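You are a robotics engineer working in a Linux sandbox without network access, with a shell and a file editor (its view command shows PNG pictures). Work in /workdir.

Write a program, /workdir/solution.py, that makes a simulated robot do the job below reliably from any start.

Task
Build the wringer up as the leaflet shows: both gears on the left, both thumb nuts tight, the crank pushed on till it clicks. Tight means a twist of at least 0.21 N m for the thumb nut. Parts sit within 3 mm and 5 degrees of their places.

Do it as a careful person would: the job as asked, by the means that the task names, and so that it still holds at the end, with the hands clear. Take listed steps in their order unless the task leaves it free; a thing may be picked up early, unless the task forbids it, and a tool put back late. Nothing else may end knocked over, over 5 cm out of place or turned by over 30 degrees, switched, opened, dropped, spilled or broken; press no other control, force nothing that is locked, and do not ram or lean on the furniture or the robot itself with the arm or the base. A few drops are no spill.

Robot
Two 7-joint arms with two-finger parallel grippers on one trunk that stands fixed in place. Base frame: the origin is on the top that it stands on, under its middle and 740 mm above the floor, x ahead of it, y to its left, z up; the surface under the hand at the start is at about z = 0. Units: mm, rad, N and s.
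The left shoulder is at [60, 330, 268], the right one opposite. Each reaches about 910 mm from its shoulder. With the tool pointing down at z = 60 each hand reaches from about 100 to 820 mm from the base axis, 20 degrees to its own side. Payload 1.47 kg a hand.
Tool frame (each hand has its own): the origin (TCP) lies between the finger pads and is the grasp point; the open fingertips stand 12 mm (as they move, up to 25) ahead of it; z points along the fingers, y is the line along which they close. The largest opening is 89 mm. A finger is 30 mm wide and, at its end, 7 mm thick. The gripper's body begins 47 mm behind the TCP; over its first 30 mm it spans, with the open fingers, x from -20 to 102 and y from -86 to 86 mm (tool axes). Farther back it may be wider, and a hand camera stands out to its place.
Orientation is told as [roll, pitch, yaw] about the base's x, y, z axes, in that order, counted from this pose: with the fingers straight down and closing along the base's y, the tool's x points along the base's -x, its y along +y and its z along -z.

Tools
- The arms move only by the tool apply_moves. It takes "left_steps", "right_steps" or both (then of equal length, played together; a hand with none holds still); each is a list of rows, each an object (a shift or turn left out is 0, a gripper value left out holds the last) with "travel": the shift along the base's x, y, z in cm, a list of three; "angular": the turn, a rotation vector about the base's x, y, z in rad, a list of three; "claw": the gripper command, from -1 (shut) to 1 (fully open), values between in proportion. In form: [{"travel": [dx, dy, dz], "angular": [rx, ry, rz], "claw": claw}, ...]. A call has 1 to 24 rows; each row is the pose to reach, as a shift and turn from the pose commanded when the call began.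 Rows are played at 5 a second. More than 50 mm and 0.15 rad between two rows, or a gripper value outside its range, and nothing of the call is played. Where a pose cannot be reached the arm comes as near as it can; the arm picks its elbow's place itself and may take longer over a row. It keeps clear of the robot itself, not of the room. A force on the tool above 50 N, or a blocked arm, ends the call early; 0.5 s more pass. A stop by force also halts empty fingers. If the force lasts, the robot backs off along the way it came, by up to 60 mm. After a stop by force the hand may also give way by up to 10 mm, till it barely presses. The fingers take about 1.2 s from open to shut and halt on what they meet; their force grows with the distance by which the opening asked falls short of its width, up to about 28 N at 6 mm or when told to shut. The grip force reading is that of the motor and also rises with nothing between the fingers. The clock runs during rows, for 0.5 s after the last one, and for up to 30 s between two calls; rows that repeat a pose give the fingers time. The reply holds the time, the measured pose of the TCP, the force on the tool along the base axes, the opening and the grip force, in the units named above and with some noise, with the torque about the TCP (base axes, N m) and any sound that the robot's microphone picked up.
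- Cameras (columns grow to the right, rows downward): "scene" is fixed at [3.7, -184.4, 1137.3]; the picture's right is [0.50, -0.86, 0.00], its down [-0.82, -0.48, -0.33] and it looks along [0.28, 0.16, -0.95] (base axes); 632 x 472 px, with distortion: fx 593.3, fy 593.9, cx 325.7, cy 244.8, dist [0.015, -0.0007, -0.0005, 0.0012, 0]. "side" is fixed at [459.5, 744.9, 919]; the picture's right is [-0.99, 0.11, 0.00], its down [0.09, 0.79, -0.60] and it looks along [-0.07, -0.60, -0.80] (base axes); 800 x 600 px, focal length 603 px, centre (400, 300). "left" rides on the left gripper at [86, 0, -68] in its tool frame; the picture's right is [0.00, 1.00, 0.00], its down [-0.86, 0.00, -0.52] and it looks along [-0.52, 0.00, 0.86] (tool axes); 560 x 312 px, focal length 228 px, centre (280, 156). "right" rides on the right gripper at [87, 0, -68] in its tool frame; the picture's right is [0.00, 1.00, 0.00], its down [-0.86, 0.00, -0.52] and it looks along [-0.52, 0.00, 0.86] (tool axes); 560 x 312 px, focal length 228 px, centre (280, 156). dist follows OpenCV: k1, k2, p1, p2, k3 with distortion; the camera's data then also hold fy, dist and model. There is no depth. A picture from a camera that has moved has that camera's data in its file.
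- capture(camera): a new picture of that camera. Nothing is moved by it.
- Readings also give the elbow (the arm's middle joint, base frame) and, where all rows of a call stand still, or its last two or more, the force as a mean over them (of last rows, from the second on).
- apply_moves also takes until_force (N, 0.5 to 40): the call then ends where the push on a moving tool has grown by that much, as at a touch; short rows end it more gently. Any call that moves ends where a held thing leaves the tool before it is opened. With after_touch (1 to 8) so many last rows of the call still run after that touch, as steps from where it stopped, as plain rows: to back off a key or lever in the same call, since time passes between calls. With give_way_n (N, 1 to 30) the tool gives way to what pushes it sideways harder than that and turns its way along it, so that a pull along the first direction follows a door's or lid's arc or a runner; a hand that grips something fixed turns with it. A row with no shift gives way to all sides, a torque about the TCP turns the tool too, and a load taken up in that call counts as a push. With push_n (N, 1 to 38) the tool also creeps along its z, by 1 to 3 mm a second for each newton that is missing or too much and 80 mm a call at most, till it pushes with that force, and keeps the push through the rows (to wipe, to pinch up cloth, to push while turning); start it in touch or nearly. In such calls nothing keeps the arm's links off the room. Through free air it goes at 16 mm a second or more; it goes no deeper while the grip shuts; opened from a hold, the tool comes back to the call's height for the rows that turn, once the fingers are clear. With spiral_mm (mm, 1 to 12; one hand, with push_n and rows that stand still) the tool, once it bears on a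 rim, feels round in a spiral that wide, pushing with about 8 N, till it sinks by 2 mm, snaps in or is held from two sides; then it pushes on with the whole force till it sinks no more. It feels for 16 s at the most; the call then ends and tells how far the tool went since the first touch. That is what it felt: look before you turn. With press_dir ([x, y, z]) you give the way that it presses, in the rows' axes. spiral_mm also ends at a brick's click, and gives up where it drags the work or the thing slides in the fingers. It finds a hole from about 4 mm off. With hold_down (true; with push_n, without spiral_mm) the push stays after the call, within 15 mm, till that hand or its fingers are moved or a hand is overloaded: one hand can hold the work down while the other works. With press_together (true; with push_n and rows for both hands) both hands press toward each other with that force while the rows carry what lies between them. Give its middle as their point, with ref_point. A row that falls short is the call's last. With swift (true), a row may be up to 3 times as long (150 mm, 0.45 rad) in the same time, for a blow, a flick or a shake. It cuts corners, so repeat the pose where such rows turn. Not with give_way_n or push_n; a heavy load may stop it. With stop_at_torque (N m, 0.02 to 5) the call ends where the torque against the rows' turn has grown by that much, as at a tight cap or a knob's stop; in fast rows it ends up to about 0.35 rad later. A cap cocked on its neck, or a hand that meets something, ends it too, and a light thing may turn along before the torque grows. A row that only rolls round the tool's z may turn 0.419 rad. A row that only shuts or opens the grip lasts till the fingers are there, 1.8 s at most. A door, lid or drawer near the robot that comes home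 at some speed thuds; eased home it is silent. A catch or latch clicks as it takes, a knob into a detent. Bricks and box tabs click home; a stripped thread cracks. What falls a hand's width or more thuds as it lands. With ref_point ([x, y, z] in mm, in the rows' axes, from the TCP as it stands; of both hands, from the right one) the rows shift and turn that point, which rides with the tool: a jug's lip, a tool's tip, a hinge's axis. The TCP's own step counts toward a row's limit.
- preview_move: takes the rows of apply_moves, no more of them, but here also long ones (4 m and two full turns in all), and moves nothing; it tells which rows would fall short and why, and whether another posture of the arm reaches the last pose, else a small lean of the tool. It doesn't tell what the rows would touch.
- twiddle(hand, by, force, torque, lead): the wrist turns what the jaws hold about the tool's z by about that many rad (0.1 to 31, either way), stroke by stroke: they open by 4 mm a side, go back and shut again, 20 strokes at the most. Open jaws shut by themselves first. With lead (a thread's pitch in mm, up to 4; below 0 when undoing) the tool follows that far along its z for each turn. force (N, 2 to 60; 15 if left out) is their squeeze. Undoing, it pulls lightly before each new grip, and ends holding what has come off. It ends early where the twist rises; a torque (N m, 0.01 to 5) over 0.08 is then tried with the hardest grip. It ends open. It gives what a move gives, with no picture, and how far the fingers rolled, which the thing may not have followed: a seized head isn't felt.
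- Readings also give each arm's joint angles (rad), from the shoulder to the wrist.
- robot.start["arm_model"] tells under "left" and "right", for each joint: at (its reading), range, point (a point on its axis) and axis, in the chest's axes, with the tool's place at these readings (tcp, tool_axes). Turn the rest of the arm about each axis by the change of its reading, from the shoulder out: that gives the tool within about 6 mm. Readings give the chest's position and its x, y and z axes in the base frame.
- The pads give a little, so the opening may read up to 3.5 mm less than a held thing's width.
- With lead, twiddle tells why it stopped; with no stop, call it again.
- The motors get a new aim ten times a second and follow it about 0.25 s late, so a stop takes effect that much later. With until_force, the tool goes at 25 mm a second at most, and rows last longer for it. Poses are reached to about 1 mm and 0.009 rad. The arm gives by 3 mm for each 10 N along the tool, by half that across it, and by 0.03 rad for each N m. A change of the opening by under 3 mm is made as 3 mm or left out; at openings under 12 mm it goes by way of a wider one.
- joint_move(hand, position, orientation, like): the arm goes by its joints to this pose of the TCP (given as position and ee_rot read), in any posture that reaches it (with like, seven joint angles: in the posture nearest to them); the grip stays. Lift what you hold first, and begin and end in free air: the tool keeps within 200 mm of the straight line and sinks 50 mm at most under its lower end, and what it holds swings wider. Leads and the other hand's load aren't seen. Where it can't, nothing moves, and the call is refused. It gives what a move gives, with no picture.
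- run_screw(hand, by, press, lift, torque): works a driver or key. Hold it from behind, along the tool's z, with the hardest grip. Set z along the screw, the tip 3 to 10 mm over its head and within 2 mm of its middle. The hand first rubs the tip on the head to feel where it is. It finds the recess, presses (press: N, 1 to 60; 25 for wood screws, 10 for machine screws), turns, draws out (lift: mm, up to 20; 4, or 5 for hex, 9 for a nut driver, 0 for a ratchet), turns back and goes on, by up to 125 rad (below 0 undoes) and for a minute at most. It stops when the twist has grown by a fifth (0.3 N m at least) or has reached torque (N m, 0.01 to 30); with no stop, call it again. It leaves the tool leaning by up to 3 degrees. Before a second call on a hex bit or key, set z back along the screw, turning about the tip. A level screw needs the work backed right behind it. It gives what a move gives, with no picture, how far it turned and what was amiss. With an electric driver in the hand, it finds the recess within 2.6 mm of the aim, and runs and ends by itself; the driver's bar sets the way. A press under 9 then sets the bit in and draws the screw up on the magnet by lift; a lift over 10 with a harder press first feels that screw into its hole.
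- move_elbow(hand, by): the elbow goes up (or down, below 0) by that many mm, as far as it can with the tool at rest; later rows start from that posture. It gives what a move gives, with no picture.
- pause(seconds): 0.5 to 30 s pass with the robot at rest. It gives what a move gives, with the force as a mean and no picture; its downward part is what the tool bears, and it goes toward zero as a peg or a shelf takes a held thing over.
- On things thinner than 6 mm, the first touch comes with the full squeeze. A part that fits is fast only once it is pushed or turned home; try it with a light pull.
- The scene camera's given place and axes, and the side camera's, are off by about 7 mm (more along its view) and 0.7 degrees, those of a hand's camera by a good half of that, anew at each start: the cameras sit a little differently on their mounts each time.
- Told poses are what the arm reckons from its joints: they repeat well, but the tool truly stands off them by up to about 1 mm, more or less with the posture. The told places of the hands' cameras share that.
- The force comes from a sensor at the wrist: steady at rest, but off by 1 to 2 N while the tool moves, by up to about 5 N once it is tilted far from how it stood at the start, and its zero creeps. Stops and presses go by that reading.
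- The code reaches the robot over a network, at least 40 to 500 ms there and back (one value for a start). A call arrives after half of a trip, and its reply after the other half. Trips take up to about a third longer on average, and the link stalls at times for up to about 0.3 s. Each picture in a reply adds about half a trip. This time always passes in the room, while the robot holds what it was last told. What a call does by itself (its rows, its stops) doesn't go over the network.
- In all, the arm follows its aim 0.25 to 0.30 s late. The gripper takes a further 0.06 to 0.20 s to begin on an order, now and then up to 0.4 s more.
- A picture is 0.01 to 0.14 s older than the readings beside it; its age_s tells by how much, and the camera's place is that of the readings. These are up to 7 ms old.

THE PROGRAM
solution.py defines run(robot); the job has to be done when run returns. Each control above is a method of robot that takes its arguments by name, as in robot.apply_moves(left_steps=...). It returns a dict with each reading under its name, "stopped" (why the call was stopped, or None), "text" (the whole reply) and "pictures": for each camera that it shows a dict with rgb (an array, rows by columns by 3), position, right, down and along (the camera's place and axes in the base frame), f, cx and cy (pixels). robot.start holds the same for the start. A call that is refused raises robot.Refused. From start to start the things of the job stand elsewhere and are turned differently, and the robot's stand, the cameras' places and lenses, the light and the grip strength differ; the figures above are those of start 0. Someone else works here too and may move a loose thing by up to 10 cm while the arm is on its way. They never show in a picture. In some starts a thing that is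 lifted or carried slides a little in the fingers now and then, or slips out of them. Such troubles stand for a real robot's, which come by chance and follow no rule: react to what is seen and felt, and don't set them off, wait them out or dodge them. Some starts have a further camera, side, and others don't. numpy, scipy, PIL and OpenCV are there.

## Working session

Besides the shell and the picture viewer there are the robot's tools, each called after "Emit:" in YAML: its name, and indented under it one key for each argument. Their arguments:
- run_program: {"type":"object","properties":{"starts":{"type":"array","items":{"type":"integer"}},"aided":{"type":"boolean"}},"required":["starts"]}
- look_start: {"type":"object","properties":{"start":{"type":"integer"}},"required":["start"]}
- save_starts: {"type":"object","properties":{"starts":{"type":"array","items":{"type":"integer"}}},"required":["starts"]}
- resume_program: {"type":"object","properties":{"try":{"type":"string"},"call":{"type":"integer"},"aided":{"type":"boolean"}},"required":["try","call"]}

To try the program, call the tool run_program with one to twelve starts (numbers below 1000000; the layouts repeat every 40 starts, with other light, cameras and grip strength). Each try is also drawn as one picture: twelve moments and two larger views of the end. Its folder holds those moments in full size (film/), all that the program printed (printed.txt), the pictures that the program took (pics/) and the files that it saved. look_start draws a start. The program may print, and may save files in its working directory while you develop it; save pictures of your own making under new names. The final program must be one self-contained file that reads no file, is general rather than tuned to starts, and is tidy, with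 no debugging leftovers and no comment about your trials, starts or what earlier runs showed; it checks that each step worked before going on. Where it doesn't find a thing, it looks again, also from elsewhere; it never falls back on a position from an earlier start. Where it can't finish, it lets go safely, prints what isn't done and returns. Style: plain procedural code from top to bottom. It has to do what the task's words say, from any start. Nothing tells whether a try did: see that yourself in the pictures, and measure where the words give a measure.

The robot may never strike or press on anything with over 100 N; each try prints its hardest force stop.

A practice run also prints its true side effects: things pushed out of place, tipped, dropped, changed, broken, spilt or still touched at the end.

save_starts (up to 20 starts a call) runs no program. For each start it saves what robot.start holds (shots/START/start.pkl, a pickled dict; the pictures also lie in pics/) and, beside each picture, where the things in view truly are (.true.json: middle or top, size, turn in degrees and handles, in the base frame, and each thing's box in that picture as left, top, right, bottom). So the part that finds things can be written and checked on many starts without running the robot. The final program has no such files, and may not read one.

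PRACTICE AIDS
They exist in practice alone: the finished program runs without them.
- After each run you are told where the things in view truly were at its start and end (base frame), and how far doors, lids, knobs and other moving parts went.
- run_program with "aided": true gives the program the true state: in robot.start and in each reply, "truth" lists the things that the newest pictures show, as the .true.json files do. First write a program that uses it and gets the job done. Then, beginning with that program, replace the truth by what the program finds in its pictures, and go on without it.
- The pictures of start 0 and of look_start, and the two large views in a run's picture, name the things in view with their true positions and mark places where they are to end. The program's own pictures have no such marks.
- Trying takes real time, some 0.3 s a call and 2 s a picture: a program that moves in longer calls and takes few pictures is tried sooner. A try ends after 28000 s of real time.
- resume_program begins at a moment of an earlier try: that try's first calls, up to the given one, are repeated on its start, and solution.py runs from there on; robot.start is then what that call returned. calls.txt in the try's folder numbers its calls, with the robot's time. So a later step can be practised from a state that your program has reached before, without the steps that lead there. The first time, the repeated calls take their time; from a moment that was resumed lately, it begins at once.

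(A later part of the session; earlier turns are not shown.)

Emit:
run_program:
  starts: [240,248,249,250,251,252,253,254,255,256,257,258]

```text
start 240: the program ran to its end; ended at 2162 s after 956 calls; force stops 0; side effects: none; picture: runs/043_start240/film.png
truly, at the start (base frame, mm): drip pan middle [414.0, -258.0, 10.0], turned -69.0 degrees; bearing fork middle [448.0, -40.0, 25.0], turned 86.0 degrees; bearing fork middle [186.0, -142.0, 25.0], turned -163.0 degrees; driven roller middle [249.0, 361.0, 30.0], turned -180.0 degrees; top roller middle [323.0, 369.0, 30.0], turned -180.0 degrees; pressure block middle [132.0, -26.0, 11.0], turned -48.0 degrees; pressure block middle [412.0, -394.0, 11.0], turned 91.0 degrees; pressure spring middle [221.0, -44.0, 9.0], turned 98.0 degrees; pressure spring middle [269.0, -296.0, 9.0], turned 94.0 degrees; top bar middle [530.0, -285.0, 17.0], turned -90.0 degrees; feed board middle [416.0, 381.0, 16.0], turned -91.0 degrees; feed board middle [482.0, 375.0, 16.0], turned -90.0 degrees; thumb nut middle [130.0, -206.0, 7.0], turned -62.0 degrees; thumb nut middle [171.0, -294.0, 7.0], turned 136.0 degrees; crank handle middle [589.0, 391.0, 12.0], turned -10.0 degrees
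truly, at the end (base frame, mm): drip pan middle [339.0, 50.0, 20.0], turned -90.0 degrees; bearing fork middle [340.0, -60.0, 101.0], turned 90.0 degrees; bearing fork middle [340.0, 159.0, 101.0], turned -90.0 degrees; driven roller middle [340.0, 45.0, 88.0], turned -180.0 degrees; top roller middle [340.0, 54.0, 124.0], turned -180.0 degrees; pressure block middle [340.0, -61.0, 141.0], turned -90.0 degrees; pressure block middle [340.0, 159.0, 141.0], turned 90.0 degrees; pressure spring middle [341.0, 159.0, 150.0], turned 158.0 degrees; pressure spring middle [338.0, -60.0, 150.0], turned 158.0 degrees; top bar middle [341.0, 51.0, 166.0], turned -90.0 degrees; feed board middle [282.0, 50.0, 92.0], turned -90.0 degrees; feed board middle [398.0, 49.0, 92.0], turned -90.0 degrees; thumb nut middle [360.0, 160.0, 178.0], turned -35.0 degrees; thumb nut middle [360.0, -60.0, 178.0], turned 125.0 degrees; crank handle middle [342.0, -112.0, 54.0], turned 1.0 degrees; milk hopper middle [445.0, 745.0, 34.0], turned -90.0 degrees

start 248: the program ran to its end; ended at 1671 s after 847 calls; force stops 0; side effects: none; picture: runs/043_start248/film.png
truly, at the start (base frame, mm): drip pan middle [293.0, -436.0, 10.0], turned -22.0 degrees; bearing fork middle [171.0, -670.0, 25.0], turned -71.0 degrees; bearing fork middle [106.0, -208.0, 25.0], turned -61.0 degrees; driven roller middle [249.0, 61.0, 30.0], turned -180.0 degrees; top roller middle [323.0, 69.0, 30.0], turned -180.0 degrees; pressure block middle [218.0, -550.0, 11.0], turned 20.0 degrees; pressure block middle [146.0, -555.0, 11.0], turned -52.0 degrees; pressure spring middle [421.0, -449.0, 9.0], turned 27.0 degrees; pressure spring middle [478.0, -299.0, 9.0], turned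 54.0 degrees; top bar middle [535.0, -587.0, 17.0], turned -92.0 degrees; feed board middle [405.0, 41.0, 16.0], turned -83.0 degrees; feed board middle [482.0, 75.0, 16.0], turned -90.0 degrees; thumb nut middle [280.0, -579.0, 7.0], turned -119.0 degrees; thumb nut middle [333.0, -682.0, 7.0], turned 14.0 degrees; crank handle middle [588.0, 127.0, 12.0], turned 35.0 degrees; leaflet middle [647.0, -216.0, 133.0], turned -90.0 degrees
truly, at the end (base frame, mm): drip pan middle [341.0, -250.0, 20.0], turned 90.0 degrees; bearing fork middle [340.0, -361.0, 101.0], turned -90.0 degrees; driven roller middle [340.0, -255.0, 88.0], turned 0.0 degrees; top roller middle [340.0, -247.0, 124.0], turned 178.0 degrees; pressure block middle [339.0, -141.0, 141.0], turned 90.0 degrees; pressure block middle [339.0, -361.0, 141.0], turned 90.0 degrees; pressure spring middle [339.0, -361.0, 150.0], turned 58.0 degrees; pressure spring middle [339.0, -141.0, 151.0], turned 55.0 degrees; top bar middle [341.0, -249.0, 166.0], turned -90.0 degrees; feed board middle [283.0, -250.0, 92.0], turned -90.0 degrees; feed board middle [398.0, -250.0, 92.0], turned -90.0 degrees; thumb nut middle [360.0, -140.0, 178.0], turned -33.0 degrees; thumb nut middle [360.0, -360.0, 178.0], turned 62.0 degrees; crank handle middle [341.0, -412.0, 54.0], turned 1.0 degrees; cream spout middle [449.0, 621.0, 24.0], turned -20.0 degrees; skim spout middle [280.0, 595.0, 22.0], turned -90.0 degrees
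left pressure block: the pressure block does not lie as it was seen

start 249: the program ran to its end; ended at 2035 s after 885 calls; force stops 0; side effects: none; picture: runs/043_start249/film.png
truly, at the start (base frame, mm): drip pan middle [338.0, -272.0, 10.0], turned -107.0 degrees; bearing fork middle [436.0, 20.0, 25.0], turned 129.0 degrees; bearing fork middle [165.0, 13.0, 25.0], turned 138.0 degrees; driven roller middle [199.0, 411.0, 30.0], turned -180.0 degrees; top roller middle [273.0, 419.0, 30.0], turned -180.0 degrees; pressure block middle [113.0, -91.0, 11.0], turned 151.0 degrees; pressure block middle [28.0, -199.0, 11.0], turned 82.0 degrees; pressure spring middle [381.0, -131.0, 9.0], turned 86.0 degrees; pressure spring middle [585.0, -253.0, 9.0], turned -100.0 degrees; top bar middle [482.0, -243.0, 17.0], turned -91.0 degrees; feed board middle [344.0, 427.0, 16.0], turned -96.0 degrees; feed board middle [443.0, 428.0, 16.0], turned -89.0 degrees; thumb nut middle [255.0, -125.0, 7.0], turned 84.0 degrees; thumb nut middle [197.0, -307.0, 7.0], turned 170.0 degrees; crank handle middle [585.0, 405.0, 12.0], turned -10.0 degrees; leaflet middle [601.0, 124.0, 133.0], turned -90.0 degrees
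truly, at the end (base frame, mm): drip pan middle [290.0, 100.0, 20.0], turned -90.0 degrees; bearing fork middle [290.0, 210.0, 101.0], turned 90.0 degrees; bearing fork middle [290.0, -10.0, 101.0], turned 90.0 degrees; driven roller middle [290.0, 96.0, 88.0], turned 0.0 degrees; top roller middle [290.0, 104.0, 124.0], turned 0.0 degrees; pressure block middle [289.0, 210.0, 141.0], turned -90.0 degrees; pressure block middle [290.0, -10.0, 141.0], turned -90.0 degrees; pressure spring middle [289.0, -11.0, 150.0], turned 85.0 degrees; pressure spring middle [289.0, 210.0, 151.0], turned -100.0 degrees; top bar middle [291.0, 101.0, 166.0], turned -90.0 degrees; feed board middle [348.0, 100.0, 92.0], turned -90.0 degrees; feed board middle [232.0, 100.0, 92.0], turned -90.0 degrees; thumb nut middle [310.0, 210.0, 178.0], turned 110.0 degrees; thumb nut middle [310.0, -10.0, 178.0], turned -143.0 degrees; crank handle middle [290.0, -61.0, 54.0], turned 177.0 degrees; milk hopper middle [395.0, 795.0, 34.0], turned -90.0 degrees
right pressure block: no clear way for the right arm

start 250: the program ran to its end; ended at 2261 s after 896 calls; force stops 0; side effects: none; picture: runs/043_start250/film.png
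truly, at the start (base frame, mm): drip pan middle [402.0, -302.0, 10.0], turned -80.0 degrees; bearing fork middle [458.0, -114.0, 25.0], turned 146.0 degrees; bearing fork middle [163.0, -83.0, 25.0], turned -36.0 degrees; driven roller middle [249.0, 261.0, 30.0], turned -180.0 degrees; top roller middle [323.0, 269.0, 30.0], turned -180.0 degrees; pressure block middle [219.0, -352.0, 11.0], turned 80.0 degrees; pressure block middle [279.0, -411.0, 11.0], turned 22.0 degrees; pressure spring middle [274.0, -462.0, 9.0], turned 9.0 degrees; pressure spring middle [67.0, -427.0, 9.0], turned -18.0 degrees; top bar middle [530.0, -385.0, 17.0], turned -90.0 degrees; feed board middle [397.0, 281.0, 16.0], turned -89.0 degrees; feed board middle [478.0, 266.0, 16.0], turned -95.0 degrees; thumb nut middle [242.0, -265.0, 7.0], turned -96.0 degrees; thumb nut middle [415.0, -485.0, 7.0], turned 118.0 degrees; crank handle middle [589.0, 292.0, 12.0], turned -25.0 degrees; leaflet middle [642.0, -23.0, 133.0], turned -88.0 degrees
truly, at the end (base frame, mm): drip pan middle [340.0, -49.0, 20.0], turned -90.0 degrees; bearing fork middle [340.0, 60.0, 101.0], turned 90.0 degrees; bearing fork middle [340.0, -160.0, 101.0], turned -90.0 degrees; driven roller middle [340.0, -55.0, 88.0], turned -180.0 degrees; top roller middle [340.0, -46.0, 124.0], turned -180.0 degrees; pressure block middle [340.0, 60.0, 141.0], turned 90.0 degrees; pressure block middle [340.0, -160.0, 141.0], turned 90.0 degrees; pressure spring middle [338.0, 60.0, 150.0], turned 38.0 degrees; pressure spring middle [338.0, -160.0, 150.0], turned 8.0 degrees; top bar middle [340.0, -49.0, 166.0], turned -90.0 degrees; feed board middle [397.0, 281.0, 16.0], turned -89.0 degrees; feed board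 middle [478.0, 266.0, 16.0], turned -95.0 degrees; thumb nut middle [16.0, 267.0, 13.0], turned 55.0 degrees; thumb nut middle [360.0, 60.0, 178.0], turned -52.0 degrees; crank handle middle [589.0, 292.0, 12.0], turned -25.0 degrees; milk hopper middle [445.0, 645.0, 34.0], turned -90.0 degrees
left thumb nut: the thumb nut left the left hand
left thumb nut: the thumb nut left the right hand
right thumb nut: the left hand does not reach the thumb nut
right thumb nut: the left hand does not reach the thumb nut
right thumb nut: the left hand does not reach the thumb nut
right thumb nut: the left hand does not reach the thumb nut
right thumb nut: the left hand does not reach the thumb nut
right thumb nut: the left hand does not reach the thumb nut
right thumb nut: the left hand does not reach the thumb nut
right thumb nut: the left hand does not reach the thumb nut
right thumb nut: the left hand does not reach the thumb nut
right thumb nut: no clear way for the left arm
right thumb nut: the left hand does not reach the thumb nut
right thumb nut: the left hand does not reach the thumb nut
right thumb nut: no clear way for the right arm
right thumb nut: the left hand does not reach the thumb nut
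right thumb nut: the left hand does not reach the thumb nut
right thumb nut: the left hand does not reach the thumb nut
Giving up: the right thumb nut could not be fitted. Not done: right thumb nut, near feed board, far feed board, crank.

start 251: the program ran to its end; ended at 2551 s after 1007 calls; force stops 0; side effects: none; picture: runs/043_start251/film.png
truly, at the start (base frame, mm): drip pan middle [415.0, -274.0, 10.0], turned -87.0 degrees; bearing fork middle [134.0, -158.0, 25.0], turned 16.0 degrees; bearing fork middle [173.0, -65.0, 25.0], turned -144.0 degrees; driven roller middle [249.0, 361.0, 30.0], turned -180.0 degrees; top roller middle [323.0, 369.0, 30.0], turned -180.0 degrees; pressure block middle [121.0, -227.0, 11.0], turned 9.0 degrees; pressure block middle [350.0, -412.0, 11.0], turned 153.0 degrees; pressure spring middle [442.0, 88.0, 9.0], turned 72.0 degrees; pressure spring middle [128.0, 33.0, 9.0], turned -77.0 degrees; top bar middle [531.0, -292.0, 17.0], turned -97.0 degrees; feed board middle [393.0, 347.0, 16.0], turned -91.0 degrees; feed board middle [486.0, 367.0, 16.0], turned -93.0 degrees; thumb nut middle [284.0, -258.0, 7.0], turned -108.0 degrees; thumb nut middle [269.0, -367.0, 7.0], turned -72.0 degrees; crank handle middle [582.0, 379.0, 12.0], turned 4.0 degrees; leaflet middle [644.0, 101.0, 133.0], turned -87.0 degrees
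truly, at the end (base frame, mm): drip pan middle [340.0, 50.0, 20.0], turned -90.0 degrees; bearing fork middle [341.0, -60.0, 101.0], turned 90.0 degrees; bearing fork middle [340.0, 160.0, 101.0], turned -90.0 degrees; driven roller middle [341.0, 45.0, 88.0], turned -180.0 degrees; top roller middle [340.0, 54.0, 124.0], turned 180.0 degrees; pressure block middle [340.0, -60.0, 141.0], turned 90.0 degrees; pressure block middle [339.0, 160.0, 141.0], turned 90.0 degrees; pressure spring middle [338.0, 159.0, 150.0], turned 114.0 degrees; pressure spring middle [339.0, -61.0, 150.0], turned -19.0 degrees; top bar middle [340.0, 51.0, 166.0], turned -90.0 degrees; feed board middle [398.0, 50.0, 92.0], turned -90.0 degrees; feed board middle [282.0, 50.0, 92.0], turned -90.0 degrees; thumb nut middle [360.0, 160.0, 178.0], turned -83.0 degrees; thumb nut middle [360.0, -60.0, 178.0], turned -54.0 degrees; crank handle middle [341.0, -112.0, 54.0], turned 1.0 degrees; milk hopper middle [445.0, 745.0, 34.0], turned -90.0 degrees
right bearing fork: the bearing fork left the left hand
right spring: the pressure spring was not caught
near feed board: the feed board left the left hand
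near feed board: the feed board left the left hand

start 252: the program ran to its end; ended at 1962 s after 885 calls; force stops 0; side effects: none; picture: runs/043_start252/film.png
truly, at the start (base frame, mm): drip pan middle [415.0, -318.0, 10.0], turned -76.0 degrees; bearing fork middle [209.0, 64.0, 25.0], turned 27.0 degrees; bearing fork middle [435.0, -114.0, 25.0], turned 7.0 degrees; driven roller middle [249.0, 361.0, 30.0], turned -180.0 degrees; top roller middle [323.0, 369.0, 30.0], turned -180.0 degrees; pressure block middle [342.0, -181.0, 11.0], turned 58.0 degrees; pressure block middle [218.0, -292.0, 11.0], turned 144.0 degrees; pressure spring middle [627.0, -286.0, 9.0], turned -149.0 degrees; pressure spring middle [504.0, -107.0, 9.0], turned -87.0 degrees; top bar middle [532.0, -293.0, 17.0], turned -86.0 degrees; feed board middle [410.0, 376.0, 16.0], turned -90.0 degrees; feed board middle [482.0, 375.0, 16.0], turned -90.0 degrees; thumb nut middle [268.0, -304.0, 7.0], turned -84.0 degrees; thumb nut middle [116.0, -249.0, 7.0], turned 98.0 degrees; crank handle middle [571.0, 434.0, 12.0], turned -12.0 degrees; leaflet middle [640.0, 98.0, 133.0], turned -90.0 degrees
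truly, at the end (base frame, mm): drip pan middle [340.0, 50.0, 20.0], turned -90.0 degrees; bearing fork middle [340.0, -61.0, 101.0], turned -90.0 degrees; bearing fork middle [340.0, 159.0, 101.0], turned 90.0 degrees; driven roller middle [340.0, 45.0, 88.0], turned -180.0 degrees; top roller middle [340.0, 54.0, 124.0], turned 0.0 degrees; pressure block middle [340.0, 159.0, 141.0], turned 90.0 degrees; pressure block middle [340.0, -61.0, 141.0], turned 90.0 degrees; pressure spring middle [339.0, 159.0, 151.0], turned -150.0 degrees; pressure spring middle [338.0, -61.0, 150.0], turned -58.0 degrees; top bar middle [340.0, 51.0, 166.0], turned -90.0 degrees; feed board middle [281.0, 50.0, 92.0], turned -90.0 degrees; feed board middle [397.0, 50.0, 92.0], turned -90.0 degrees; thumb nut middle [360.0, 160.0, 178.0], turned -57.0 degrees; thumb nut middle [360.0, -60.0, 178.0], turned 114.0 degrees; crank handle middle [341.0, -112.0, 54.0], turned 179.0 degrees; milk hopper middle [445.0, 745.0, 34.0], turned -90.0 degrees

start 253: the program ran to its end; ended at 2203 s after 1167 calls; force stops 0; side effects: none; picture: runs/043_start253/film.png
truly, at the start (base frame, mm): drip pan middle [359.0, -241.0, 10.0], turned -91.0 degrees; bearing fork middle [122.0, 35.0, 25.0], turned -61.0 degrees; bearing fork middle [230.0, -240.0, 25.0], turned -41.0 degrees; driven roller middle [199.0, 411.0, 30.0], turned -180.0 degrees; top roller middle [273.0, 419.0, 30.0], turned -180.0 degrees; pressure block middle [191.0, -173.0, 11.0], turned 134.0 degrees; pressure block middle [257.0, -83.0, 11.0], turned -30.0 degrees; pressure spring middle [193.0, 89.0, 9.0], turned -162.0 degrees; pressure spring middle [129.0, -106.0, 9.0], turned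 -89.0 degrees; top bar middle [478.0, -235.0, 17.0], turned -89.0 degrees; feed board middle [343.0, 419.0, 16.0], turned -92.0 degrees; feed board middle [427.0, 424.0, 16.0], turned -88.0 degrees; thumb nut middle [78.0, -208.0, 7.0], turned -127.0 degrees; thumb nut middle [165.0, -368.0, 7.0], turned -162.0 degrees; crank handle middle [618.0, 401.0, 12.0], turned 26.0 degrees; leaflet middle [580.0, 117.0, 133.0], turned -90.0 degrees
truly, at the end (base frame, mm): drip pan middle [290.0, 100.0, 20.0], turned -90.0 degrees; bearing fork middle [290.0, 210.0, 101.0], turned -90.0 degrees; bearing fork middle [290.0, -10.0, 101.0], turned -90.0 degrees; driven roller middle [291.0, 96.0, 88.0], turned 0.0 degrees; top roller middle [291.0, 104.0, 124.0], turned 0.0 degrees; pressure block middle [290.0, -10.0, 141.0], turned 90.0 degrees; pressure block middle [289.0, 210.0, 141.0], turned 90.0 degrees; pressure spring middle [288.0, 209.0, 151.0], turned 138.0 degrees; pressure spring middle [289.0, -10.0, 151.0], turned -23.0 degrees; top bar middle [290.0, 101.0, 166.0], turned -90.0 degrees; feed board middle [348.0, 101.0, 92.0], turned -90.0 degrees; feed board middle [232.0, 99.0, 92.0], turned -90.0 degrees; thumb nut middle [310.0, 210.0, 178.0], turned 150.0 degrees; thumb nut middle [310.0, -10.0, 178.0], turned -179.0 degrees; crank handle middle [291.0, -61.0, 54.0], turned 176.0 degrees; milk hopper middle [395.0, 795.0, 34.0], turned -90.0 degrees
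left thumb nut: the thumb nut left the left hand
The left thumb nut did not take its torque.
right thumb nut: the left hand does not reach the thumb nut
right thumb nut: the left hand does not reach the thumb nut
right thumb nut: the left hand does not reach the thumb nut
right thumb nut: the left hand does not reach the thumb nut
near feed board: the feed board left the left hand
near feed board: the feed board left the left hand

start 254: the program ran to its end; ended at 2090 s after 963 calls; force stops 0; side effects: none; picture: runs/043_start254/film.png
truly, at the start (base frame, mm): drip pan middle [368.0, -274.0, 10.0], turned -89.0 degrees; bearing fork middle [459.0, -23.0, 25.0], turned 54.0 degrees; bearing fork middle [213.0, -125.0, 25.0], turned 91.0 degrees; driven roller middle [249.0, 361.0, 30.0], turned -180.0 degrees; top roller middle [323.0, 369.0, 30.0], turned -180.0 degrees; pressure block middle [475.0, -82.0, 11.0], turned 106.0 degrees; pressure block middle [229.0, -404.0, 11.0], turned -26.0 degrees; pressure spring middle [190.0, -313.0, 9.0], turned 69.0 degrees; pressure spring middle [260.0, -122.0, 9.0], turned 102.0 degrees; top bar middle [530.0, -285.0, 17.0], turned -90.0 degrees; feed board middle [403.0, 368.0, 16.0], turned -87.0 degrees; feed board middle [482.0, 375.0, 16.0], turned -90.0 degrees; thumb nut middle [457.0, -374.0, 7.0], turned 49.0 degrees; thumb nut middle [281.0, -331.0, 7.0], turned 177.0 degrees; crank handle middle [620.0, 383.0, 12.0], turned 13.0 degrees; leaflet middle [633.0, 105.0, 133.0], turned -93.0 degrees
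truly, at the end (base frame, mm): drip pan middle [341.0, 51.0, 20.0], turned -90.0 degrees; bearing fork middle [340.0, 160.0, 101.0], turned 90.0 degrees; bearing fork middle [341.0, -60.0, 101.0], turned 90.0 degrees; driven roller middle [341.0, 45.0, 88.0], turned -180.0 degrees; top roller middle [340.0, 53.0, 124.0], turned 0.0 degrees; pressure block middle [339.0, 160.0, 141.0], turned 90.0 degrees; pressure block middle [340.0, -60.0, 141.0], turned -90.0 degrees; pressure spring middle [339.0, 159.0, 151.0], turned 134.0 degrees; pressure spring middle [339.0, -60.0, 151.0], turned -22.0 degrees; top bar middle [340.0, 51.0, 166.0], turned -90.0 degrees; feed board middle [282.0, 49.0, 92.0], turned -90.0 degrees; feed board middle [397.0, 49.0, 92.0], turned -90.0 degrees; thumb nut middle [360.0, 160.0, 178.0], turned 103.0 degrees; thumb nut middle [360.0, -60.0, 178.0], turned 166.0 degrees; crank handle middle [342.0, -111.0, 54.0], turned 1.0 degrees; milk hopper middle [445.0, 745.0, 34.0], turned -90.0 degrees
left spring: the pressure spring left the left hand
left spring: the left hand does not reach the pressure spring
left spring: the pressure spring left the left hand

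start 255: the program ran to its end; ended at 1992 s after 865 calls; force stops 0; side effects: none; picture: runs/043_start255/film.png
truly, at the start (base frame, mm): drip pan middle [457.0, -44.0, 10.0], turned -98.0 degrees; bearing fork middle [116.0, -33.0, 25.0], turned 85.0 degrees; bearing fork middle [386.0, -267.0, 25.0], turned 146.0 degrees; driven roller middle [249.0, 361.0, 30.0], turned -180.0 degrees; top roller middle [323.0, 369.0, 30.0], turned -180.0 degrees; pressure block middle [318.0, -162.0, 11.0], turned 116.0 degrees; pressure block middle [168.0, -193.0, 11.0], turned 97.0 degrees; pressure spring middle [240.0, 118.0, 9.0], turned -8.0 degrees; pressure spring middle [601.0, -355.0, 9.0], turned -66.0 degrees; top bar middle [531.0, -284.0, 17.0], turned -90.0 degrees; feed board middle [404.0, 372.0, 16.0], turned -86.0 degrees; feed board middle [482.0, 375.0, 16.0], turned -90.0 degrees; thumb nut middle [293.0, -246.0, 7.0], turned 103.0 degrees; thumb nut middle [254.0, -332.0, 7.0], turned 142.0 degrees; crank handle middle [605.0, 419.0, 12.0], turned 2.0 degrees; leaflet middle [634.0, 87.0, 133.0], turned -87.0 degrees
truly, at the end (base frame, mm): drip pan middle [340.0, 51.0, 20.0], turned -90.0 degrees; bearing fork middle [340.0, -60.0, 101.0], turned 90.0 degrees; bearing fork middle [340.0, 160.0, 101.0], turned -90.0 degrees; driven roller middle [340.0, 45.0, 88.0], turned -180.0 degrees; top roller middle [340.0, 53.0, 124.0], turned 0.0 degrees; pressure block middle [339.0, 160.0, 141.0], turned 90.0 degrees; pressure block middle [340.0, -60.0, 141.0], turned 90.0 degrees; pressure spring middle [338.0, -60.0, 150.0], turned -68.0 degrees; pressure spring middle [338.0, 159.0, 150.0], turned -67.0 degrees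; top bar middle [341.0, 51.0, 166.0], turned -90.0 degrees; feed board middle [282.0, 50.0, 92.0], turned -90.0 degrees; feed board middle [397.0, 50.0, 92.0], turned -90.0 degrees; thumb nut middle [360.0, 160.0, 178.0], turned 130.0 degrees; thumb nut middle [360.0, -60.0, 177.0], turned 129.0 degrees; crank handle middle [342.0, -112.0, 54.0], turned 1.0 degrees; milk hopper middle [445.0, 745.0, 34.0], turned -90.0 degrees
right thumb nut: the thumb nut does not lie as it was seen

start 256: the program ran to its end; ended at 1885 s after 923 calls; force stops 0; side effects: none; picture: runs/043_start256/film.png
truly, at the start (base frame, mm): drip pan middle [416.0, -279.0, 10.0], turned -87.0 degrees; bearing fork middle [144.0, -246.0, 25.0], turned 131.0 degrees; bearing fork middle [288.0, -190.0, 25.0], turned -10.0 degrees; driven roller middle [249.0, 361.0, 30.0], turned -180.0 degrees; top roller middle [323.0, 369.0, 30.0], turned -180.0 degrees; pressure block middle [142.0, -396.0, 11.0], turned 37.0 degrees; pressure block middle [121.0, -96.0, 11.0], turned -91.0 degrees; pressure spring middle [321.0, -263.0, 9.0], turned 148.0 degrees; pressure spring middle [441.0, -111.0, 9.0], turned 7.0 degrees; top bar middle [529.0, -285.0, 17.0], turned -92.0 degrees; feed board middle [401.0, 336.0, 16.0], turned -81.0 degrees; feed board middle [490.0, 294.0, 15.0], turned -95.0 degrees; thumb nut middle [275.0, -345.0, 7.0], turned 149.0 degrees; thumb nut middle [216.0, -388.0, 7.0], turned -38.0 degrees; crank handle middle [638.0, 383.0, 12.0], turned -29.0 degrees; leaflet middle [643.0, 64.0, 133.0], turned -89.0 degrees
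truly, at the end (base frame, mm): drip pan middle [340.0, 51.0, 20.0], turned -90.0 degrees; bearing fork middle [341.0, -60.0, 101.0], turned 90.0 degrees; bearing fork middle [340.0, 160.0, 101.0], turned 90.0 degrees; driven roller middle [341.0, 45.0, 88.0], turned -180.0 degrees; top roller middle [340.0, 54.0, 124.0], turned 0.0 degrees; pressure block middle [340.0, -60.0, 141.0], turned 90.0 degrees; pressure block middle [339.0, 160.0, 141.0], turned -90.0 degrees; pressure spring middle [339.0, -61.0, 150.0], turned -155.0 degrees; pressure spring middle [339.0, 159.0, 150.0], turned 68.0 degrees; top bar middle [340.0, 51.0, 166.0], turned -90.0 degrees; feed board middle [282.0, 50.0, 92.0], turned -90.0 degrees; feed board middle [398.0, 50.0, 92.0], turned -90.0 degrees; thumb nut middle [360.0, 160.0, 178.0], turned 175.0 degrees; thumb nut middle [360.0, -60.0, 178.0], turned -48.0 degrees; crank handle middle [342.0, -112.0, 54.0], turned 1.0 degrees; milk hopper middle [445.0, 745.0, 34.0], turned -90.0 degrees

start 257: the program ran to its end; ended at 1887 s after 905 calls; force stops 0; side effects: none; picture: runs/043_start257/film.png
truly, at the start (base frame, mm): drip pan middle [399.0, -332.0, 10.0], turned -87.0 degrees; bearing fork middle [171.0, 19.0, 25.0], turned 98.0 degrees; bearing fork middle [189.0, -201.0, 25.0], turned -121.0 degrees; driven roller middle [249.0, 361.0, 30.0], turned -180.0 degrees; top roller middle [323.0, 369.0, 30.0], turned -180.0 degrees; pressure block middle [402.0, -116.0, 11.0], turned -110.0 degrees; pressure block middle [128.0, -97.0, 11.0], turned -32.0 degrees; pressure spring middle [442.0, -166.0, 9.0], turned 170.0 degrees; pressure spring middle [166.0, -337.0, 9.0], turned -84.0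 degrees; top bar middle [536.0, -288.0, 17.0], turned -90.0 degrees; feed board middle [389.0, 366.0, 16.0], turned -84.0 degrees; feed board middle [482.0, 379.0, 16.0], turned -91.0 degrees; thumb nut middle [291.0, -255.0, 7.0], turned 27.0 degrees; thumb nut middle [210.0, -362.0, 7.0], turned 4.0 degrees; crank handle middle [635.0, 366.0, 12.0], turned -15.0 degrees; leaflet middle [636.0, 64.0, 133.0], turned -88.0 degrees
truly, at the end (base frame, mm): drip pan middle [340.0, 50.0, 20.0], turned -90.0 degrees; bearing fork middle [341.0, -60.0, 101.0], turned 90.0 degrees; bearing fork middle [340.0, 160.0, 101.0], turned -90.0 degrees; driven roller middle [341.0, 46.0, 88.0], turned -180.0 degrees; top roller middle [341.0, 54.0, 124.0], turned 0.0 degrees; pressure block middle [340.0, -60.0, 141.0], turned -90.0 degrees; pressure block middle [339.0, 160.0, 141.0], turned 90.0 degrees; pressure spring middle [338.0, 160.0, 150.0], turned 168.0 degrees; pressure spring middle [339.0, -60.0, 150.0], turned -84.0 degrees; top bar middle [340.0, 51.0, 166.0], turned -90.0 degrees; feed board middle [398.0, 50.0, 92.0], turned -90.0 degrees; feed board middle [282.0, 50.0, 92.0], turned -90.0 degrees; thumb nut middle [360.0, 160.0, 178.0], turned 53.0 degrees; thumb nut middle [360.0, -60.0, 178.0], turned 22.0 degrees; crank handle middle [341.0, -111.0, 54.0], turned 1.0 degrees; milk hopper middle [445.0, 745.0, 34.0], turned -90.0 degrees
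right pressure block: the pressure block does not lie as it was seen

start 258: the program ran to its end; ended at 1877 s after 884 calls; force stops 0; side effects: none; picture: runs/043_start258/film.png
truly, at the start (base frame, mm): drip pan middle [420.0, -258.0, 10.0], turned -107.0 degrees; bearing fork middle [317.0, -160.0, 25.0], turned 145.0 degrees; bearing fork middle [163.0, -179.0, 25.0], turned 129.0 degrees; driven roller middle [249.0, 361.0, 30.0], turned -180.0 degrees; top roller middle [323.0, 369.0, 30.0], turned -180.0 degrees; pressure block middle [299.0, -346.0, 11.0], turned 87.0 degrees; pressure block middle [233.0, -173.0, 11.0], turned -58.0 degrees; pressure spring middle [473.0, 70.0, 9.0], turned -28.0 degrees; pressure spring middle [204.0, -232.0, 9.0], turned 111.0 degrees; top bar middle [535.0, -278.0, 17.0], turned -91.0 degrees; feed board middle [408.0, 377.0, 16.0], turned -86.0 degrees; feed board middle [500.0, 375.0, 16.0], turned -96.0 degrees; thumb nut middle [199.0, -280.0, 7.0], turned -26.0 degrees; thumb nut middle [470.0, -402.0, 7.0], turned 109.0 degrees; crank handle middle [646.0, 374.0, 12.0], turned -1.0 degrees; leaflet middle [649.0, 70.0, 133.0], turned -90.0 degrees
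truly, at the end (base frame, mm): drip pan middle [340.0, 51.0, 20.0], turned -90.0 degrees; bearing fork middle [340.0, 160.0, 101.0], turned -90.0 degrees; bearing fork middle [341.0, -60.0, 101.0], turned 90.0 degrees; driven roller middle [341.0, 45.0, 88.0], turned -180.0 degrees; top roller middle [340.0, 54.0, 124.0], turned 0.0 degrees; pressure block middle [340.0, -60.0, 141.0], turned 90.0 degrees; pressure block middle [339.0, 160.0, 141.0], turned -90.0 degrees; pressure spring middle [339.0, 160.0, 151.0], turned 26.0 degrees; pressure spring middle [339.0, -60.0, 151.0], turned 141.0 degrees; top bar middle [341.0, 51.0, 166.0], turned -90.0 degrees; feed board middle [283.0, 50.0, 92.0], turned -90.0 degrees; feed board middle [398.0, 50.0, 92.0], turned -90.0 degrees; thumb nut middle [360.0, -60.0, 178.0], turned 25.0 degrees; thumb nut middle [360.0, 160.0, 178.0], turned 164.0 degrees; crank handle middle [341.0, -112.0, 54.0], turned 150.0 degrees; milk hopper middle [445.0, 745.0, 34.0], turned -90.0 degrees
left spring: the pressure spring was not caught
```

```bash
cd /workdir; for s in 240 248 249 251 252 254 255 256 257 258; do awk '/=====/{on=/nut/} on' runs/043_start$s/log.txt | grep -E "insert|twiddle|inspect|POSTURE|leant|REFUSED" | cut -c1-190 | sed "s/^/$s /" | grep -E "insert|inspect|twist|leant|nothing"; done
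```

```text
240 [641 1192] insert at [ 20.4 110.5 178.7  -0.    0.  150.1] F [0.8, 2.7, 2.9] cpu 0.4
240 [651 1336]    twiddle left [360.6, 160.1, 197.9] [0.6, -0.3, 0.5] 41.2 | fingers rolled: 2.67 / strokes: 4 / stopped: the twist at the wrist rose to the torque asked for
240 [656 1377] inspect [-0.9 -0.4  1.4  0.8 -1.4 -0. ] sup 0.67  cpu 0.2
240 [714 1526] insert at [  20.2 -109.6  177.9   -0.1    0.1  119.9] F [2.0, -1.1, 0.3] cpu 1.1
240 [726 1672]    twiddle left [360.2, -59.9, 198.4] [0.0, -0.5, 0.7] 41.9 | fingers rolled: 4.032 / strokes: 4 / stopped: the twist at the wrist rose to the torque asked for
240 [731 1713] inspect [ 1.3 -0.   1.2 -1.  -0.2 -0. ] sup 0.79  cpu 0.2
248 [582 956] insert at [  20.   109.9  178.5   -0.     0.2 -150. ] F [0.0, 0.6, -0.3] cpu 0.5
248 [592 1094]    twiddle right [359.6, -140.1, 198.8] [0.4, 0.7, -0.5] 42.0 | fingers rolled: 2.461 / strokes: 3 / stopped: the twist at the wrist rose to the torque asked for
248 [597 1124] inspect [ 0.4  0.2  0.1 -1.3 -1.4  0. ] sup 0.46  cpu 0.2
248 [627 1167] insert at [  20.5 -110.1  181.1    0.3   -0.  -179.8] F [-0.4, 0.3, -0.2] cpu 0.4
248 [636 1305]    twiddle right [360.0, -359.6, 200.9] [0.3, 0.4, -0.5] 41.2 | fingers rolled: 2.688 / strokes: 3 / stopped: the twist at the wrist rose to the torque asked for
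248 [641 1336] inspect [-0.9 -1.4  1.5 -1.1 -1.9  0. ] sup 0.79  cpu 0.3
249 [609 1216] insert at [ 20.  110.5 178.7   0.2   0.2 150. ] F [-0.5, 1.1, 1.9] cpu 0.4
249 [618 1356]    twiddle left [310.0, 210.0, 199.6] [-0.1, 1.1, 1.8] 41.2 | fingers rolled: 2.653 / strokes: 4 / stopped: the twist at the wrist rose to the torque asked for
249 [623 1395] inspect [-1.5  0.1  2.2  0.4 -0.8 -0. ] sup 0.67  cpu 0.3
249 [652 1443] insert at [  19.6 -109.6  178.4    0.3    0.1  119.8] F [-0.4, 0.9, 1.9] cpu 0.8
249 [660 1578]    twiddle left [310.2, -9.9, 198.5] [-0.2, 0.6, 1.6] 41.2 | fingers rolled: 3.84 / strokes: 4 / stopped: the twist at the wrist rose to the torque asked for
249 [665 1618] inspect [ 0.3  0.5  0.9  2.5 -0.6 -0. ] sup 0.93  cpu 0.2
251 [678 1531] insert at [ 20.9 110.  179.   -0.1  -0.3 150. ] F [-0.2, 0.8, 2.5] cpu 0.4
251 [688 1678]    twiddle left [359.8, 160.0, 199.4] [-0.7, 0.1, 0.4] 41.3 | fingers rolled: 2.321 / strokes: 3 / stopped: the twist at the wrist rose to the torque asked for
251 [693 1710] inspect [-0.8 -0.1  1.9  1.3 -1.2  0. ] sup 0.63  cpu 0.3
251 [724 1772] insert at [  20.1 -110.2  178.5   -0.1   -0.2 -150. ] F [-0.1, 0.0, 0.9] cpu 0.8
251 [734 1918]    twiddle right [357.9, -59.6, 199.9] [0.3, 0.2, 0.6] 41.3 | fingers rolled: 3.718 / strokes: 5 / stopped: the twist at the wrist rose to the torque asked for
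251 [739 1968] inspect [-0.1  1.   1.6  3.7  0.8  0. ] sup 0.66  cpu 0.2
252 [584 1070] insert at [ 19.8 110.2 178.4  -0.1   0.1 150. ] F [0.9, 0.1, 0.5] cpu 0.4
252 [594 1214]    twiddle left [359.8, 160.0, 198.9] [0.7, 0.3, 0.1] 41.3 | fingers rolled: 2.391 / strokes: 3 / stopped: the twist at the wrist rose to the torque asked for
252 [599 1244] inspect [-1.1  0.3  1.8  1.2 -0.9  0. ] sup 0.63  cpu 0.2
252 [656 1386] insert at [  19.9 -110.1  178.5   -0.1    0.2  119.8] F [-1.3, 0.7, 2.2] cpu 0.5
252 [666 1528]    twiddle left [359.8, -59.9, 198.3] [1.0, 1.0, 0.2] 41.3 | fingers rolled: 3.578 / strokes: 4 / stopped: the twist at the wrist rose to the torque asked for
252 [671 1567] inspect [-0.2  0.2  0.  -2.6 -0.6  0. ] sup 0.81  cpu 0.3
254 [671 1197] insert at [  19.4  109.9  178.6    0.1    0.1 -120.3] F [-1.3, -2.8, 0.6] cpu 1.7
254 [682 1339]    twiddle right [359.0, 160.6, 198.7] [-0.3, -1.4, 0.0] 41.3 | fingers rolled: 3.683 / strokes: 4 / stopped: the twist at the wrist rose to the torque asked for
254 [687 1380] inspect [ 0.3 -0.4  1.6 -2.7  0.8  0. ] sup 0.87  cpu 0.3
254 [723 1479] insert at [  19.8 -109.8  178.1    0.1    0.3  120. ] F [-0.1, 1.4, 2.0] cpu 0.4
254 [734 1624]    twiddle left [360.0, -60.2, 198.7] [0.3, -0.1, 0.9] 42.1 | fingers rolled: 5.061 / strokes: 7 / stopped: the twist at the wrist rose to the torque asked for
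254 [739 1682] inspect [ 0.3 -0.5  0.9 -3.2 -0.2 -0. ] sup 0.91  cpu 0.3
255 [570 1048] insert at [ 20.  110.6 179.2   0.1   0.2 150. ] F [1.2, 1.2, 3.0] cpu 0.5
255 [580 1191]    twiddle left [360.3, 160.5, 198.9] [1.2, 0.2, -0.7] 42.0 | fingers rolled: 2.426 / strokes: 4 / stopped: the twist at the wrist rose to the torque asked for
255 [585 1231] inspect [-0.2 -1.   2.1  1.7 -1.7  0. ] sup 0.64  cpu 0.2
255 [630 1347] insert at [  19.7 -109.8  178.3    0.4    0.   119.9] F [0.8, -0.1, 1.3] cpu 1.1
255 [641 1491]    twiddle left [360.1, -59.9, 197.7] [0.9, 1.1, 0.2] 42.3 | fingers rolled: 6.039 / strokes: 8 / stopped: the twist at the wrist rose to the torque asked for
255 [646 1561] inspect [ 0.2  0.   0.4 -2.2 -1.7 -0. ] sup 0.80  cpu 0.2
256 [608 1020] insert at [ 20.  110.1 178.2  -0.1   0.  150. ] F [0.0, 0.5, 0.4] cpu 0.5
256 [617 1156]    twiddle left [360.2, 159.9, 198.6] [-0.4, 0.4, 0.4] 41.0 | fingers rolled: 2.705 / strokes: 3 / stopped: the twist at the wrist rose to the torque asked for
256 [622 1187] inspect [-0.7 -0.   1.3  0.8 -1.7 -0. ] sup 0.61  cpu 0.2
256 [679 1306] insert at [  20.2 -110.   177.7   -0.     0.2  119.9] F [-0.4, 0.8, 0.6] cpu 0.9
256 [690 1447]    twiddle left [359.8, -59.7, 198.6] [-0.5, 0.6, 0.5] 42.1 | fingers rolled: 4.084 / strokes: 4 / stopped: the twist at the wrist rose to the torque asked for
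256 [695 1486] inspect [ 0.6 -0.3  0.7 -1.2 -1.2 -0. ] sup 0.84  cpu 0.4
257 [613 1048] insert at [ 20.7 110.2 179.1   0.1  -0.4 150.1] F [0.1, -0.2, 0.6] cpu 0.4
257 [623 1189]    twiddle left [360.7, 160.1, 199.4] [-0.3, -0.5, 0.2] 42.0 | fingers rolled: 2.653 / strokes: 3 / stopped: the twist at the wrist rose to the torque asked for
257 [628 1221] inspect [-1.4  0.1  2.4  0.5 -0.8  0. ] sup 0.71  cpu 0.3
257 [662 1298] insert at [  20.3 -110.   178.1   -0.4   -0.1  120.4] F [0.5, 0.3, 0.7] cpu 0.9
257 [669 1394]    twiddle left [360.6, -60.1, 198.6] [-0.2, -0.1, 0.7] 42.0 | the left upper arm leant on something, up to 13 N / fingers rolled: 15.533 / strokes: 6
257 [671 1457]    twiddle left [360.1, -59.8, 198.3] [-0.2, -0.3, 0.4] 42.4 | fingers rolled: 4.765 / strokes: 4 / stopped: the twist at the wrist rose to the torque asked for
257 [676 1498] inspect [ 0.7 -0.3  0.  -1.3 -3.8  0. ] sup 0.88  cpu 0.3
258 [605 1066] insert at [  20.   109.6  180.4   -0.1    0.3 -120. ] F [0.1, -0.3, -0.2] cpu 0.4
258 [617 1209]    twiddle right [359.4, 160.0, 200.3] [0.6, -0.1, 0.8] 40.5 | fingers rolled: 3.944 / strokes: 4 / stopped: the twist at the wrist rose to the torque asked for
258 [622 1249] inspect [ 0.7 -0.1  2.2 -3.1 -2.2 -0. ] sup 0.94  cpu 0.3
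258 [654 1328] insert at [  19.8 -110.   178.1   -0.1   -0.1  120. ] F [-2.1, 0.5, 0.9] cpu 0.4
258 [662 1462]    twiddle left [360.3, -60.1, 197.9] [-0.7, -0.1, -0.3] 42.0 | fingers rolled: 4.154 / strokes: 5 / stopped: the twist at the wrist rose to the torque asked for
258 [667 1511] inspect [-0.  -0.8  0.9 -2.6  1.8 -0. ] sup 0.91  cpu 0.3
```

```bash
cd /workdir; awk '/=====/{on=/nut/} on' runs/043_start253/log.txt | cut -c1-330
```

```text
[576 957] ===== left thumb nut
[586 978] examine 0.94 [-0.1 -0.1  0. ] cpu 0.0
[591 986] pick_up thumb nut left sup 0.94 moved [-0.2  0.8  0. ] width 27.3 cost 0.4 lean 0 cpu 1.4
[601 997]    joint_move left [371.2, 260.2, 328.9] [-0.5, 0.5, 0.5] 0.0 | heard: thud / stopped (left hand): the held thing left the tool; the commanded pose is now the measured one
[601 998] PRINT left thumb nut: the thumb nut left the left hand
[601 998] ===== left thumb nut
[614 1019] fit_at_seat 3 views sup 0.01 off [-0.  0. -0.  0.  0.  0.] cpu 0.6
[614 1019] dropped_in False sure False at [ 67.5  45.4 132.1 -13.6  -7.6  50.7] cpu 7.7
[620 1033] identify 1 views at [470.   17.9   0. ]: thumb nut 0.81 [470.2  15.8  13.7] up [-1.  0. -0.] cpu 0.9
[626 1047] identify 2 views at [470.   17.9   0. ]: thumb nut 0.87 [469.4  16.   13.7] up [-1. -0.  0.] cpu 5.0
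[626 1047] find_again thumb nut cpu 12.3
[626 1047] plan_relay True cpu 25.4
[636 1094] examine 0.87 [-0.7  0.1  0. ] cpu 0.0
[641 1101] pick_up thumb nut right sup 0.87 moved [-0.4 -0.1 -0. ] width 13.2 cost 1.7 lean 12 cpu 1.1
[645 1112]    apply_moves right [411.4, -58.1, 31.4] [-0.1, 0.4, -0.1] 12.8 | stopped in row 6 (right hand): the force on the tool changed by as much as was asked; the commanded pose now lies on the row's line, as far along as the tool got
[653 1128] identify 1 views at [419.9 -49.6   0. ]: thumb nut 0.77 [419.8 -47.9  13.7] up [-1.  0. -0.] cpu 0.1
[656 1135] identify 2 views at [419.9 -49.6   0. ]: thumb nut 0.84 [420.1 -48.   13.7] up [-1.  0. -0.] cpu 2.9
[656 1135] put_down thumb nut at [411.5 -58.1  31.3] cpu 5.1
[656 1135] plan_relay True cpu 1.3
[663 1148] examine 0.87 [-0.   0.3 -0. ] cpu 0.0
[668 1156] pick_up thumb nut left sup 0.87 moved [-0.5 -0.8 -0. ] width 27.9 cost 0.6 lean 27 cpu 0.5
[672 1162]    apply_moves left [398.6, -36.3, 56.2] [-0.3, -0.5, -0.7] 27.9 | stopped in row 8 (left hand): the force on the tool changed by as much as was asked; the commanded pose now lies on the row's line, as far along as the tool got
[680 1177] identify 1 views at [412.2 -22.7   0. ]: thumb nut 0.00 [392.9 -39.8   6.6] up [0. 0. 1.] cpu 0.2
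[680 1177] put_down thumb nut at [406.5 -28.1  24.1] cpu 1.2
[686 1192] identify 1 views at [467.5 -39.6   0. ]: thumb nut 0.82 [467.7 -39.2   6.6] up [0. 0. 1.] cpu 0.8
[693 1207] identify 2 views at [467.5 -39.6   0. ]: thumb nut 0.91 [468.  -39.5   6.6] up [ 0. -0.  1.] cpu 2.2
[693 1207] find_again thumb nut cpu 13.2
[693 1207] plan_relay True cpu 3.4
[703 1230] examine 0.93 [0.3 0.1 0. ] cpu 0.0
[708 1237] pick_up thumb nut left sup 0.93 moved [-1.3  0.6  0. ] width 27.5 cost 1.7 lean 12 cpu 1.0
[711 1243]    apply_moves left [419.6, -27.1, 29.7] [-1.0, 1.0, 1.1] 27.5 | stopped in row 7 (left hand): the force on the tool changed by as much as was asked; the commanded pose now lies on the row's line, as far along as the tool got
[718 1256] identify 1 views at [419.6 -15.2   0. ]: thumb nut 0.96 [419.2 -12.8   6.6] up [0. 0. 1.] cpu 0.2
[724 1267] identify 2 views at [419.6 -15.2   0. ]: thumb nut 0.94 [419.7 -12.9   6.6] up [ 0. -0.  1.] cpu 0.4
[724 1267] put_down thumb nut at [420.  -26.6  29.5] cpu 2.9
[734 1286] examine 0.95 [0.9 0.1 0.1] cpu 0.0
[739 1293] pick_up thumb nut left sup 0.95 moved [-0.6 -0.2  0. ] width 26.9 cost 0.1 lean 0 cpu 1.1
[746 1309] post_watcher ['right', 'left'] cam [-109.    8.  234.] cpu 5.8
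[749 1310] measure_grip 2 sup 0.79 change [-0.4 -0.9  0.  -0.1  0.2  0. ] at [ 21.1 110.4 214.2  -0.4   0.  149.8]  cpu 0.6
[754 1314] measure_grip 2 sup 0.88 change [-0.4  0.1  0.   0.   0.  -0. ] at [ 20.2 109.9 188.5   0.2   0.3 150.3]  cpu 0.3
[756 1317] insert at [ 19.6 109.9 177.3  -0.3   0.  149.8] F [-0.6, 1.2, -0.5] cpu 0.3
[760 1324] centre_on_nut 9.0 moved [1.  0.4 1.1] cpu 0.0
[761 1324]    twiddle left [308.9, 209.4, 208.3] [-0.5, 1.2, 0.5] 0.0 | fingers rolled: 0.0 / strokes: 0 / stopped: the jaws are shut, and hold nothing
[763 1330] centre_on_nut 9.0 moved [ 0.   0.2 -1. ] cpu 0.0
[764 1330]    twiddle left [308.6, 209.8, 208.4] [-0.4, 1.1, 0.7] 0.0 | fingers rolled: 0.0 / strokes: 0 / stopped: the jaws are shut, and hold nothing
[764 1333] tighten False cpu 0.0
[769 1338] inspect [0.2 0.1 0.2 2.2 1.4 0. ] sup 0.88  cpu 0.3
[769 1338] PRINT The left thumb nut did not take its torque.
[769 1338] do_step ok cpu 88.0
[769 1338] ===== right thumb nut
[769 1338] plan_relay True cpu 9.2
[776 1359] examine 0.80 [0.5 0.4 0. ] cpu 0.0
[777 1359]    apply_moves left [176.4, -360.5, 59.9] [-0.7, 0.9, 0.3] 42.8 | left hand out of reach, approached as far as the arm can: row 2 (row 2: the arm would meet the robot's body; short by 5.0 mm and 0.0 rad)
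[777 1360] PRINT right thumb nut: the left hand does not reach the thumb nut
[779 1364] ===== right thumb nut
[779 1364] plan_relay True cpu 7.2
[786 1381] examine 0.91 [-0.3 -0.7  0. ] cpu 0.0
[787 1381]    apply_moves left [179.0, -359.4, 50.3] [-0.6, 0.7, 0.4] 42.8 | left hand out of reach, approached as far as the arm can: row 3 (row 3: the arm would meet the robot's body; short by 6.0 mm and 0.0 rad)
[788 1383]    apply_moves left [179.3, -359.2, 50.3] [-0.6, 0.8, 0.5] 42.8 | left hand out of reach, approached as far as the arm can: row 1 (row 1: the arm would meet the robot's body; short by 9.0 mm and 0.0 rad)
[788 1384] PRINT right thumb nut: the left hand does not reach the thumb nut
[790 1387] ===== right thumb nut
[790 1387] plan_relay True cpu 7.2
[797 1407] examine 0.92 [0.4 0.1 0.2] cpu 0.0
[798 1407]    apply_moves left [179.0, -358.7, 51.4] [-0.4, 0.4, 0.5] 42.8 | left hand out of reach, approached as far as the arm can: row 3 (row 3: the arm would meet the robot's body; short by 7.0 mm and 0.0 rad)
[798 1409] PRINT right thumb nut: the left hand does not reach the thumb nut
[800 1412] ===== right thumb nut
[800 1412] plan_relay True cpu 8.8
[807 1431] examine 0.82 [0.6 0.1 0.1] cpu 0.0
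[808 1431]    apply_moves left [176.0, -360.1, 65.2] [-0.7, 0.2, 0.3] 42.8 | left hand out of reach, approached as far as the arm can: row 1 (row 1: the arm would meet the robot's body; short by 3.0 mm and 0.0 rad)
[808 1432] PRINT right thumb nut: the left hand does not reach the thumb nut
[810 1435] ===== right thumb nut
[810 1435] plan_relay True cpu 9.8
[820 1466] examine 0.75 [ 0.  -0.7  0. ] cpu 0.0
[825 1474] pick_up thumb nut right sup 0.75 moved [ 1.1 -0.4  0. ] width 27.3 cost 2.6 lean 65 cpu 1.0
[833 1490]    apply_moves right [214.5, -197.2, 26.0] [-0.2, -0.6, 0.0] 27.3 | stopped in row 7 (right hand): the force on the tool changed by as much as was asked; the commanded pose now lies on the row's line, as far along as the tool got
[842 1509] identify 1 views at [ 209.9 -189.1    0. ]: thumb nut 0.95 [ 210.1 -188.5    6.6] up [-0.  0.  1.] cpu 0.1
[845 1515] identify 2 views at [ 209.9 -189.1    0. ]: thumb nut 0.92 [ 209.7 -188.3    6.6] up [0. 0. 1.] cpu 0.3
[845 1515] put_down thumb nut at [ 214.5 -197.4   26.5] cpu 3.4
[852 1526] examine 0.88 [-0.1  0.2  0. ] cpu 0.0
[857 1534] pick_up thumb nut left sup 0.88 moved [ 0.1 -0.1  0. ] width 27.3 cost 0.2 lean 0 cpu 0.5
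[863 1549] post_watcher ['right', 'left'] cam [315. 179. 233.] cpu 6.1
[866 1550] measure_grip 2 sup 0.86 change [ 0.4 -0.4 -0.2 -0.1  0.2 -0. ] at [  20.  -109.8  213.6   -0.1   -0.1  120. ]  cpu 0.5
[871 1554] measure_grip 2 sup 0.84 change [-0.6  0.3  0.4  0.   0.1  0. ] at [  20.3 -110.3  188.6   -0.2    0.   120. ]  cpu 0.4
[873 1556]    apply_moves left [309.5, -9.1, 206.7] [-0.9, 0.9, 1.1] 26.9 | stopped in row 3 (left hand): the force on the tool changed by as much as was asked; the commanded pose now lies on the row's line, as far along as the tool got
[873 1557] insert at [  19.6 -109.6  178.5   -0.1   -0.1  120. ] F [-0.9, 0.9, 1.1] cpu 0.4
[876 1563] centre_on_nut 9.0 moved [0.  0.1 0. ] cpu 0.0
[877 1563]    twiddle left [310.7, -9.6, 203.4] [-0.3, 1.1, 0.7] 41.2 | fingers rolled: 18.326 / strokes: 7
[878 1628] centre_on_nut 5.4 moved [ 0.  -0.3  0. ] cpu 0.0
[879 1628]    twiddle left [310.2, -9.9, 199.2] [-0.6, 0.9, 0.8] 40.7 | fingers rolled: 15.533 / strokes: 6
[880 1692] centre_on_nut 2.3 moved [-0.1  0.1  1.2] cpu 0.0
[881 1692]    twiddle left [309.9, -9.9, 198.9] [-0.8, 1.3, 0.8] 41.2 | fingers rolled: 4.154 / strokes: 5 / stopped: the twist at the wrist rose to the torque asked for
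[881 1736] tighten True cpu 0.1
[886 1740] inspect [ 0.1 -0.4  0.6 -2.7  1.5 -0. ] sup 0.85  cpu 0.3
[886 1740] do_step ok cpu 24.6
```

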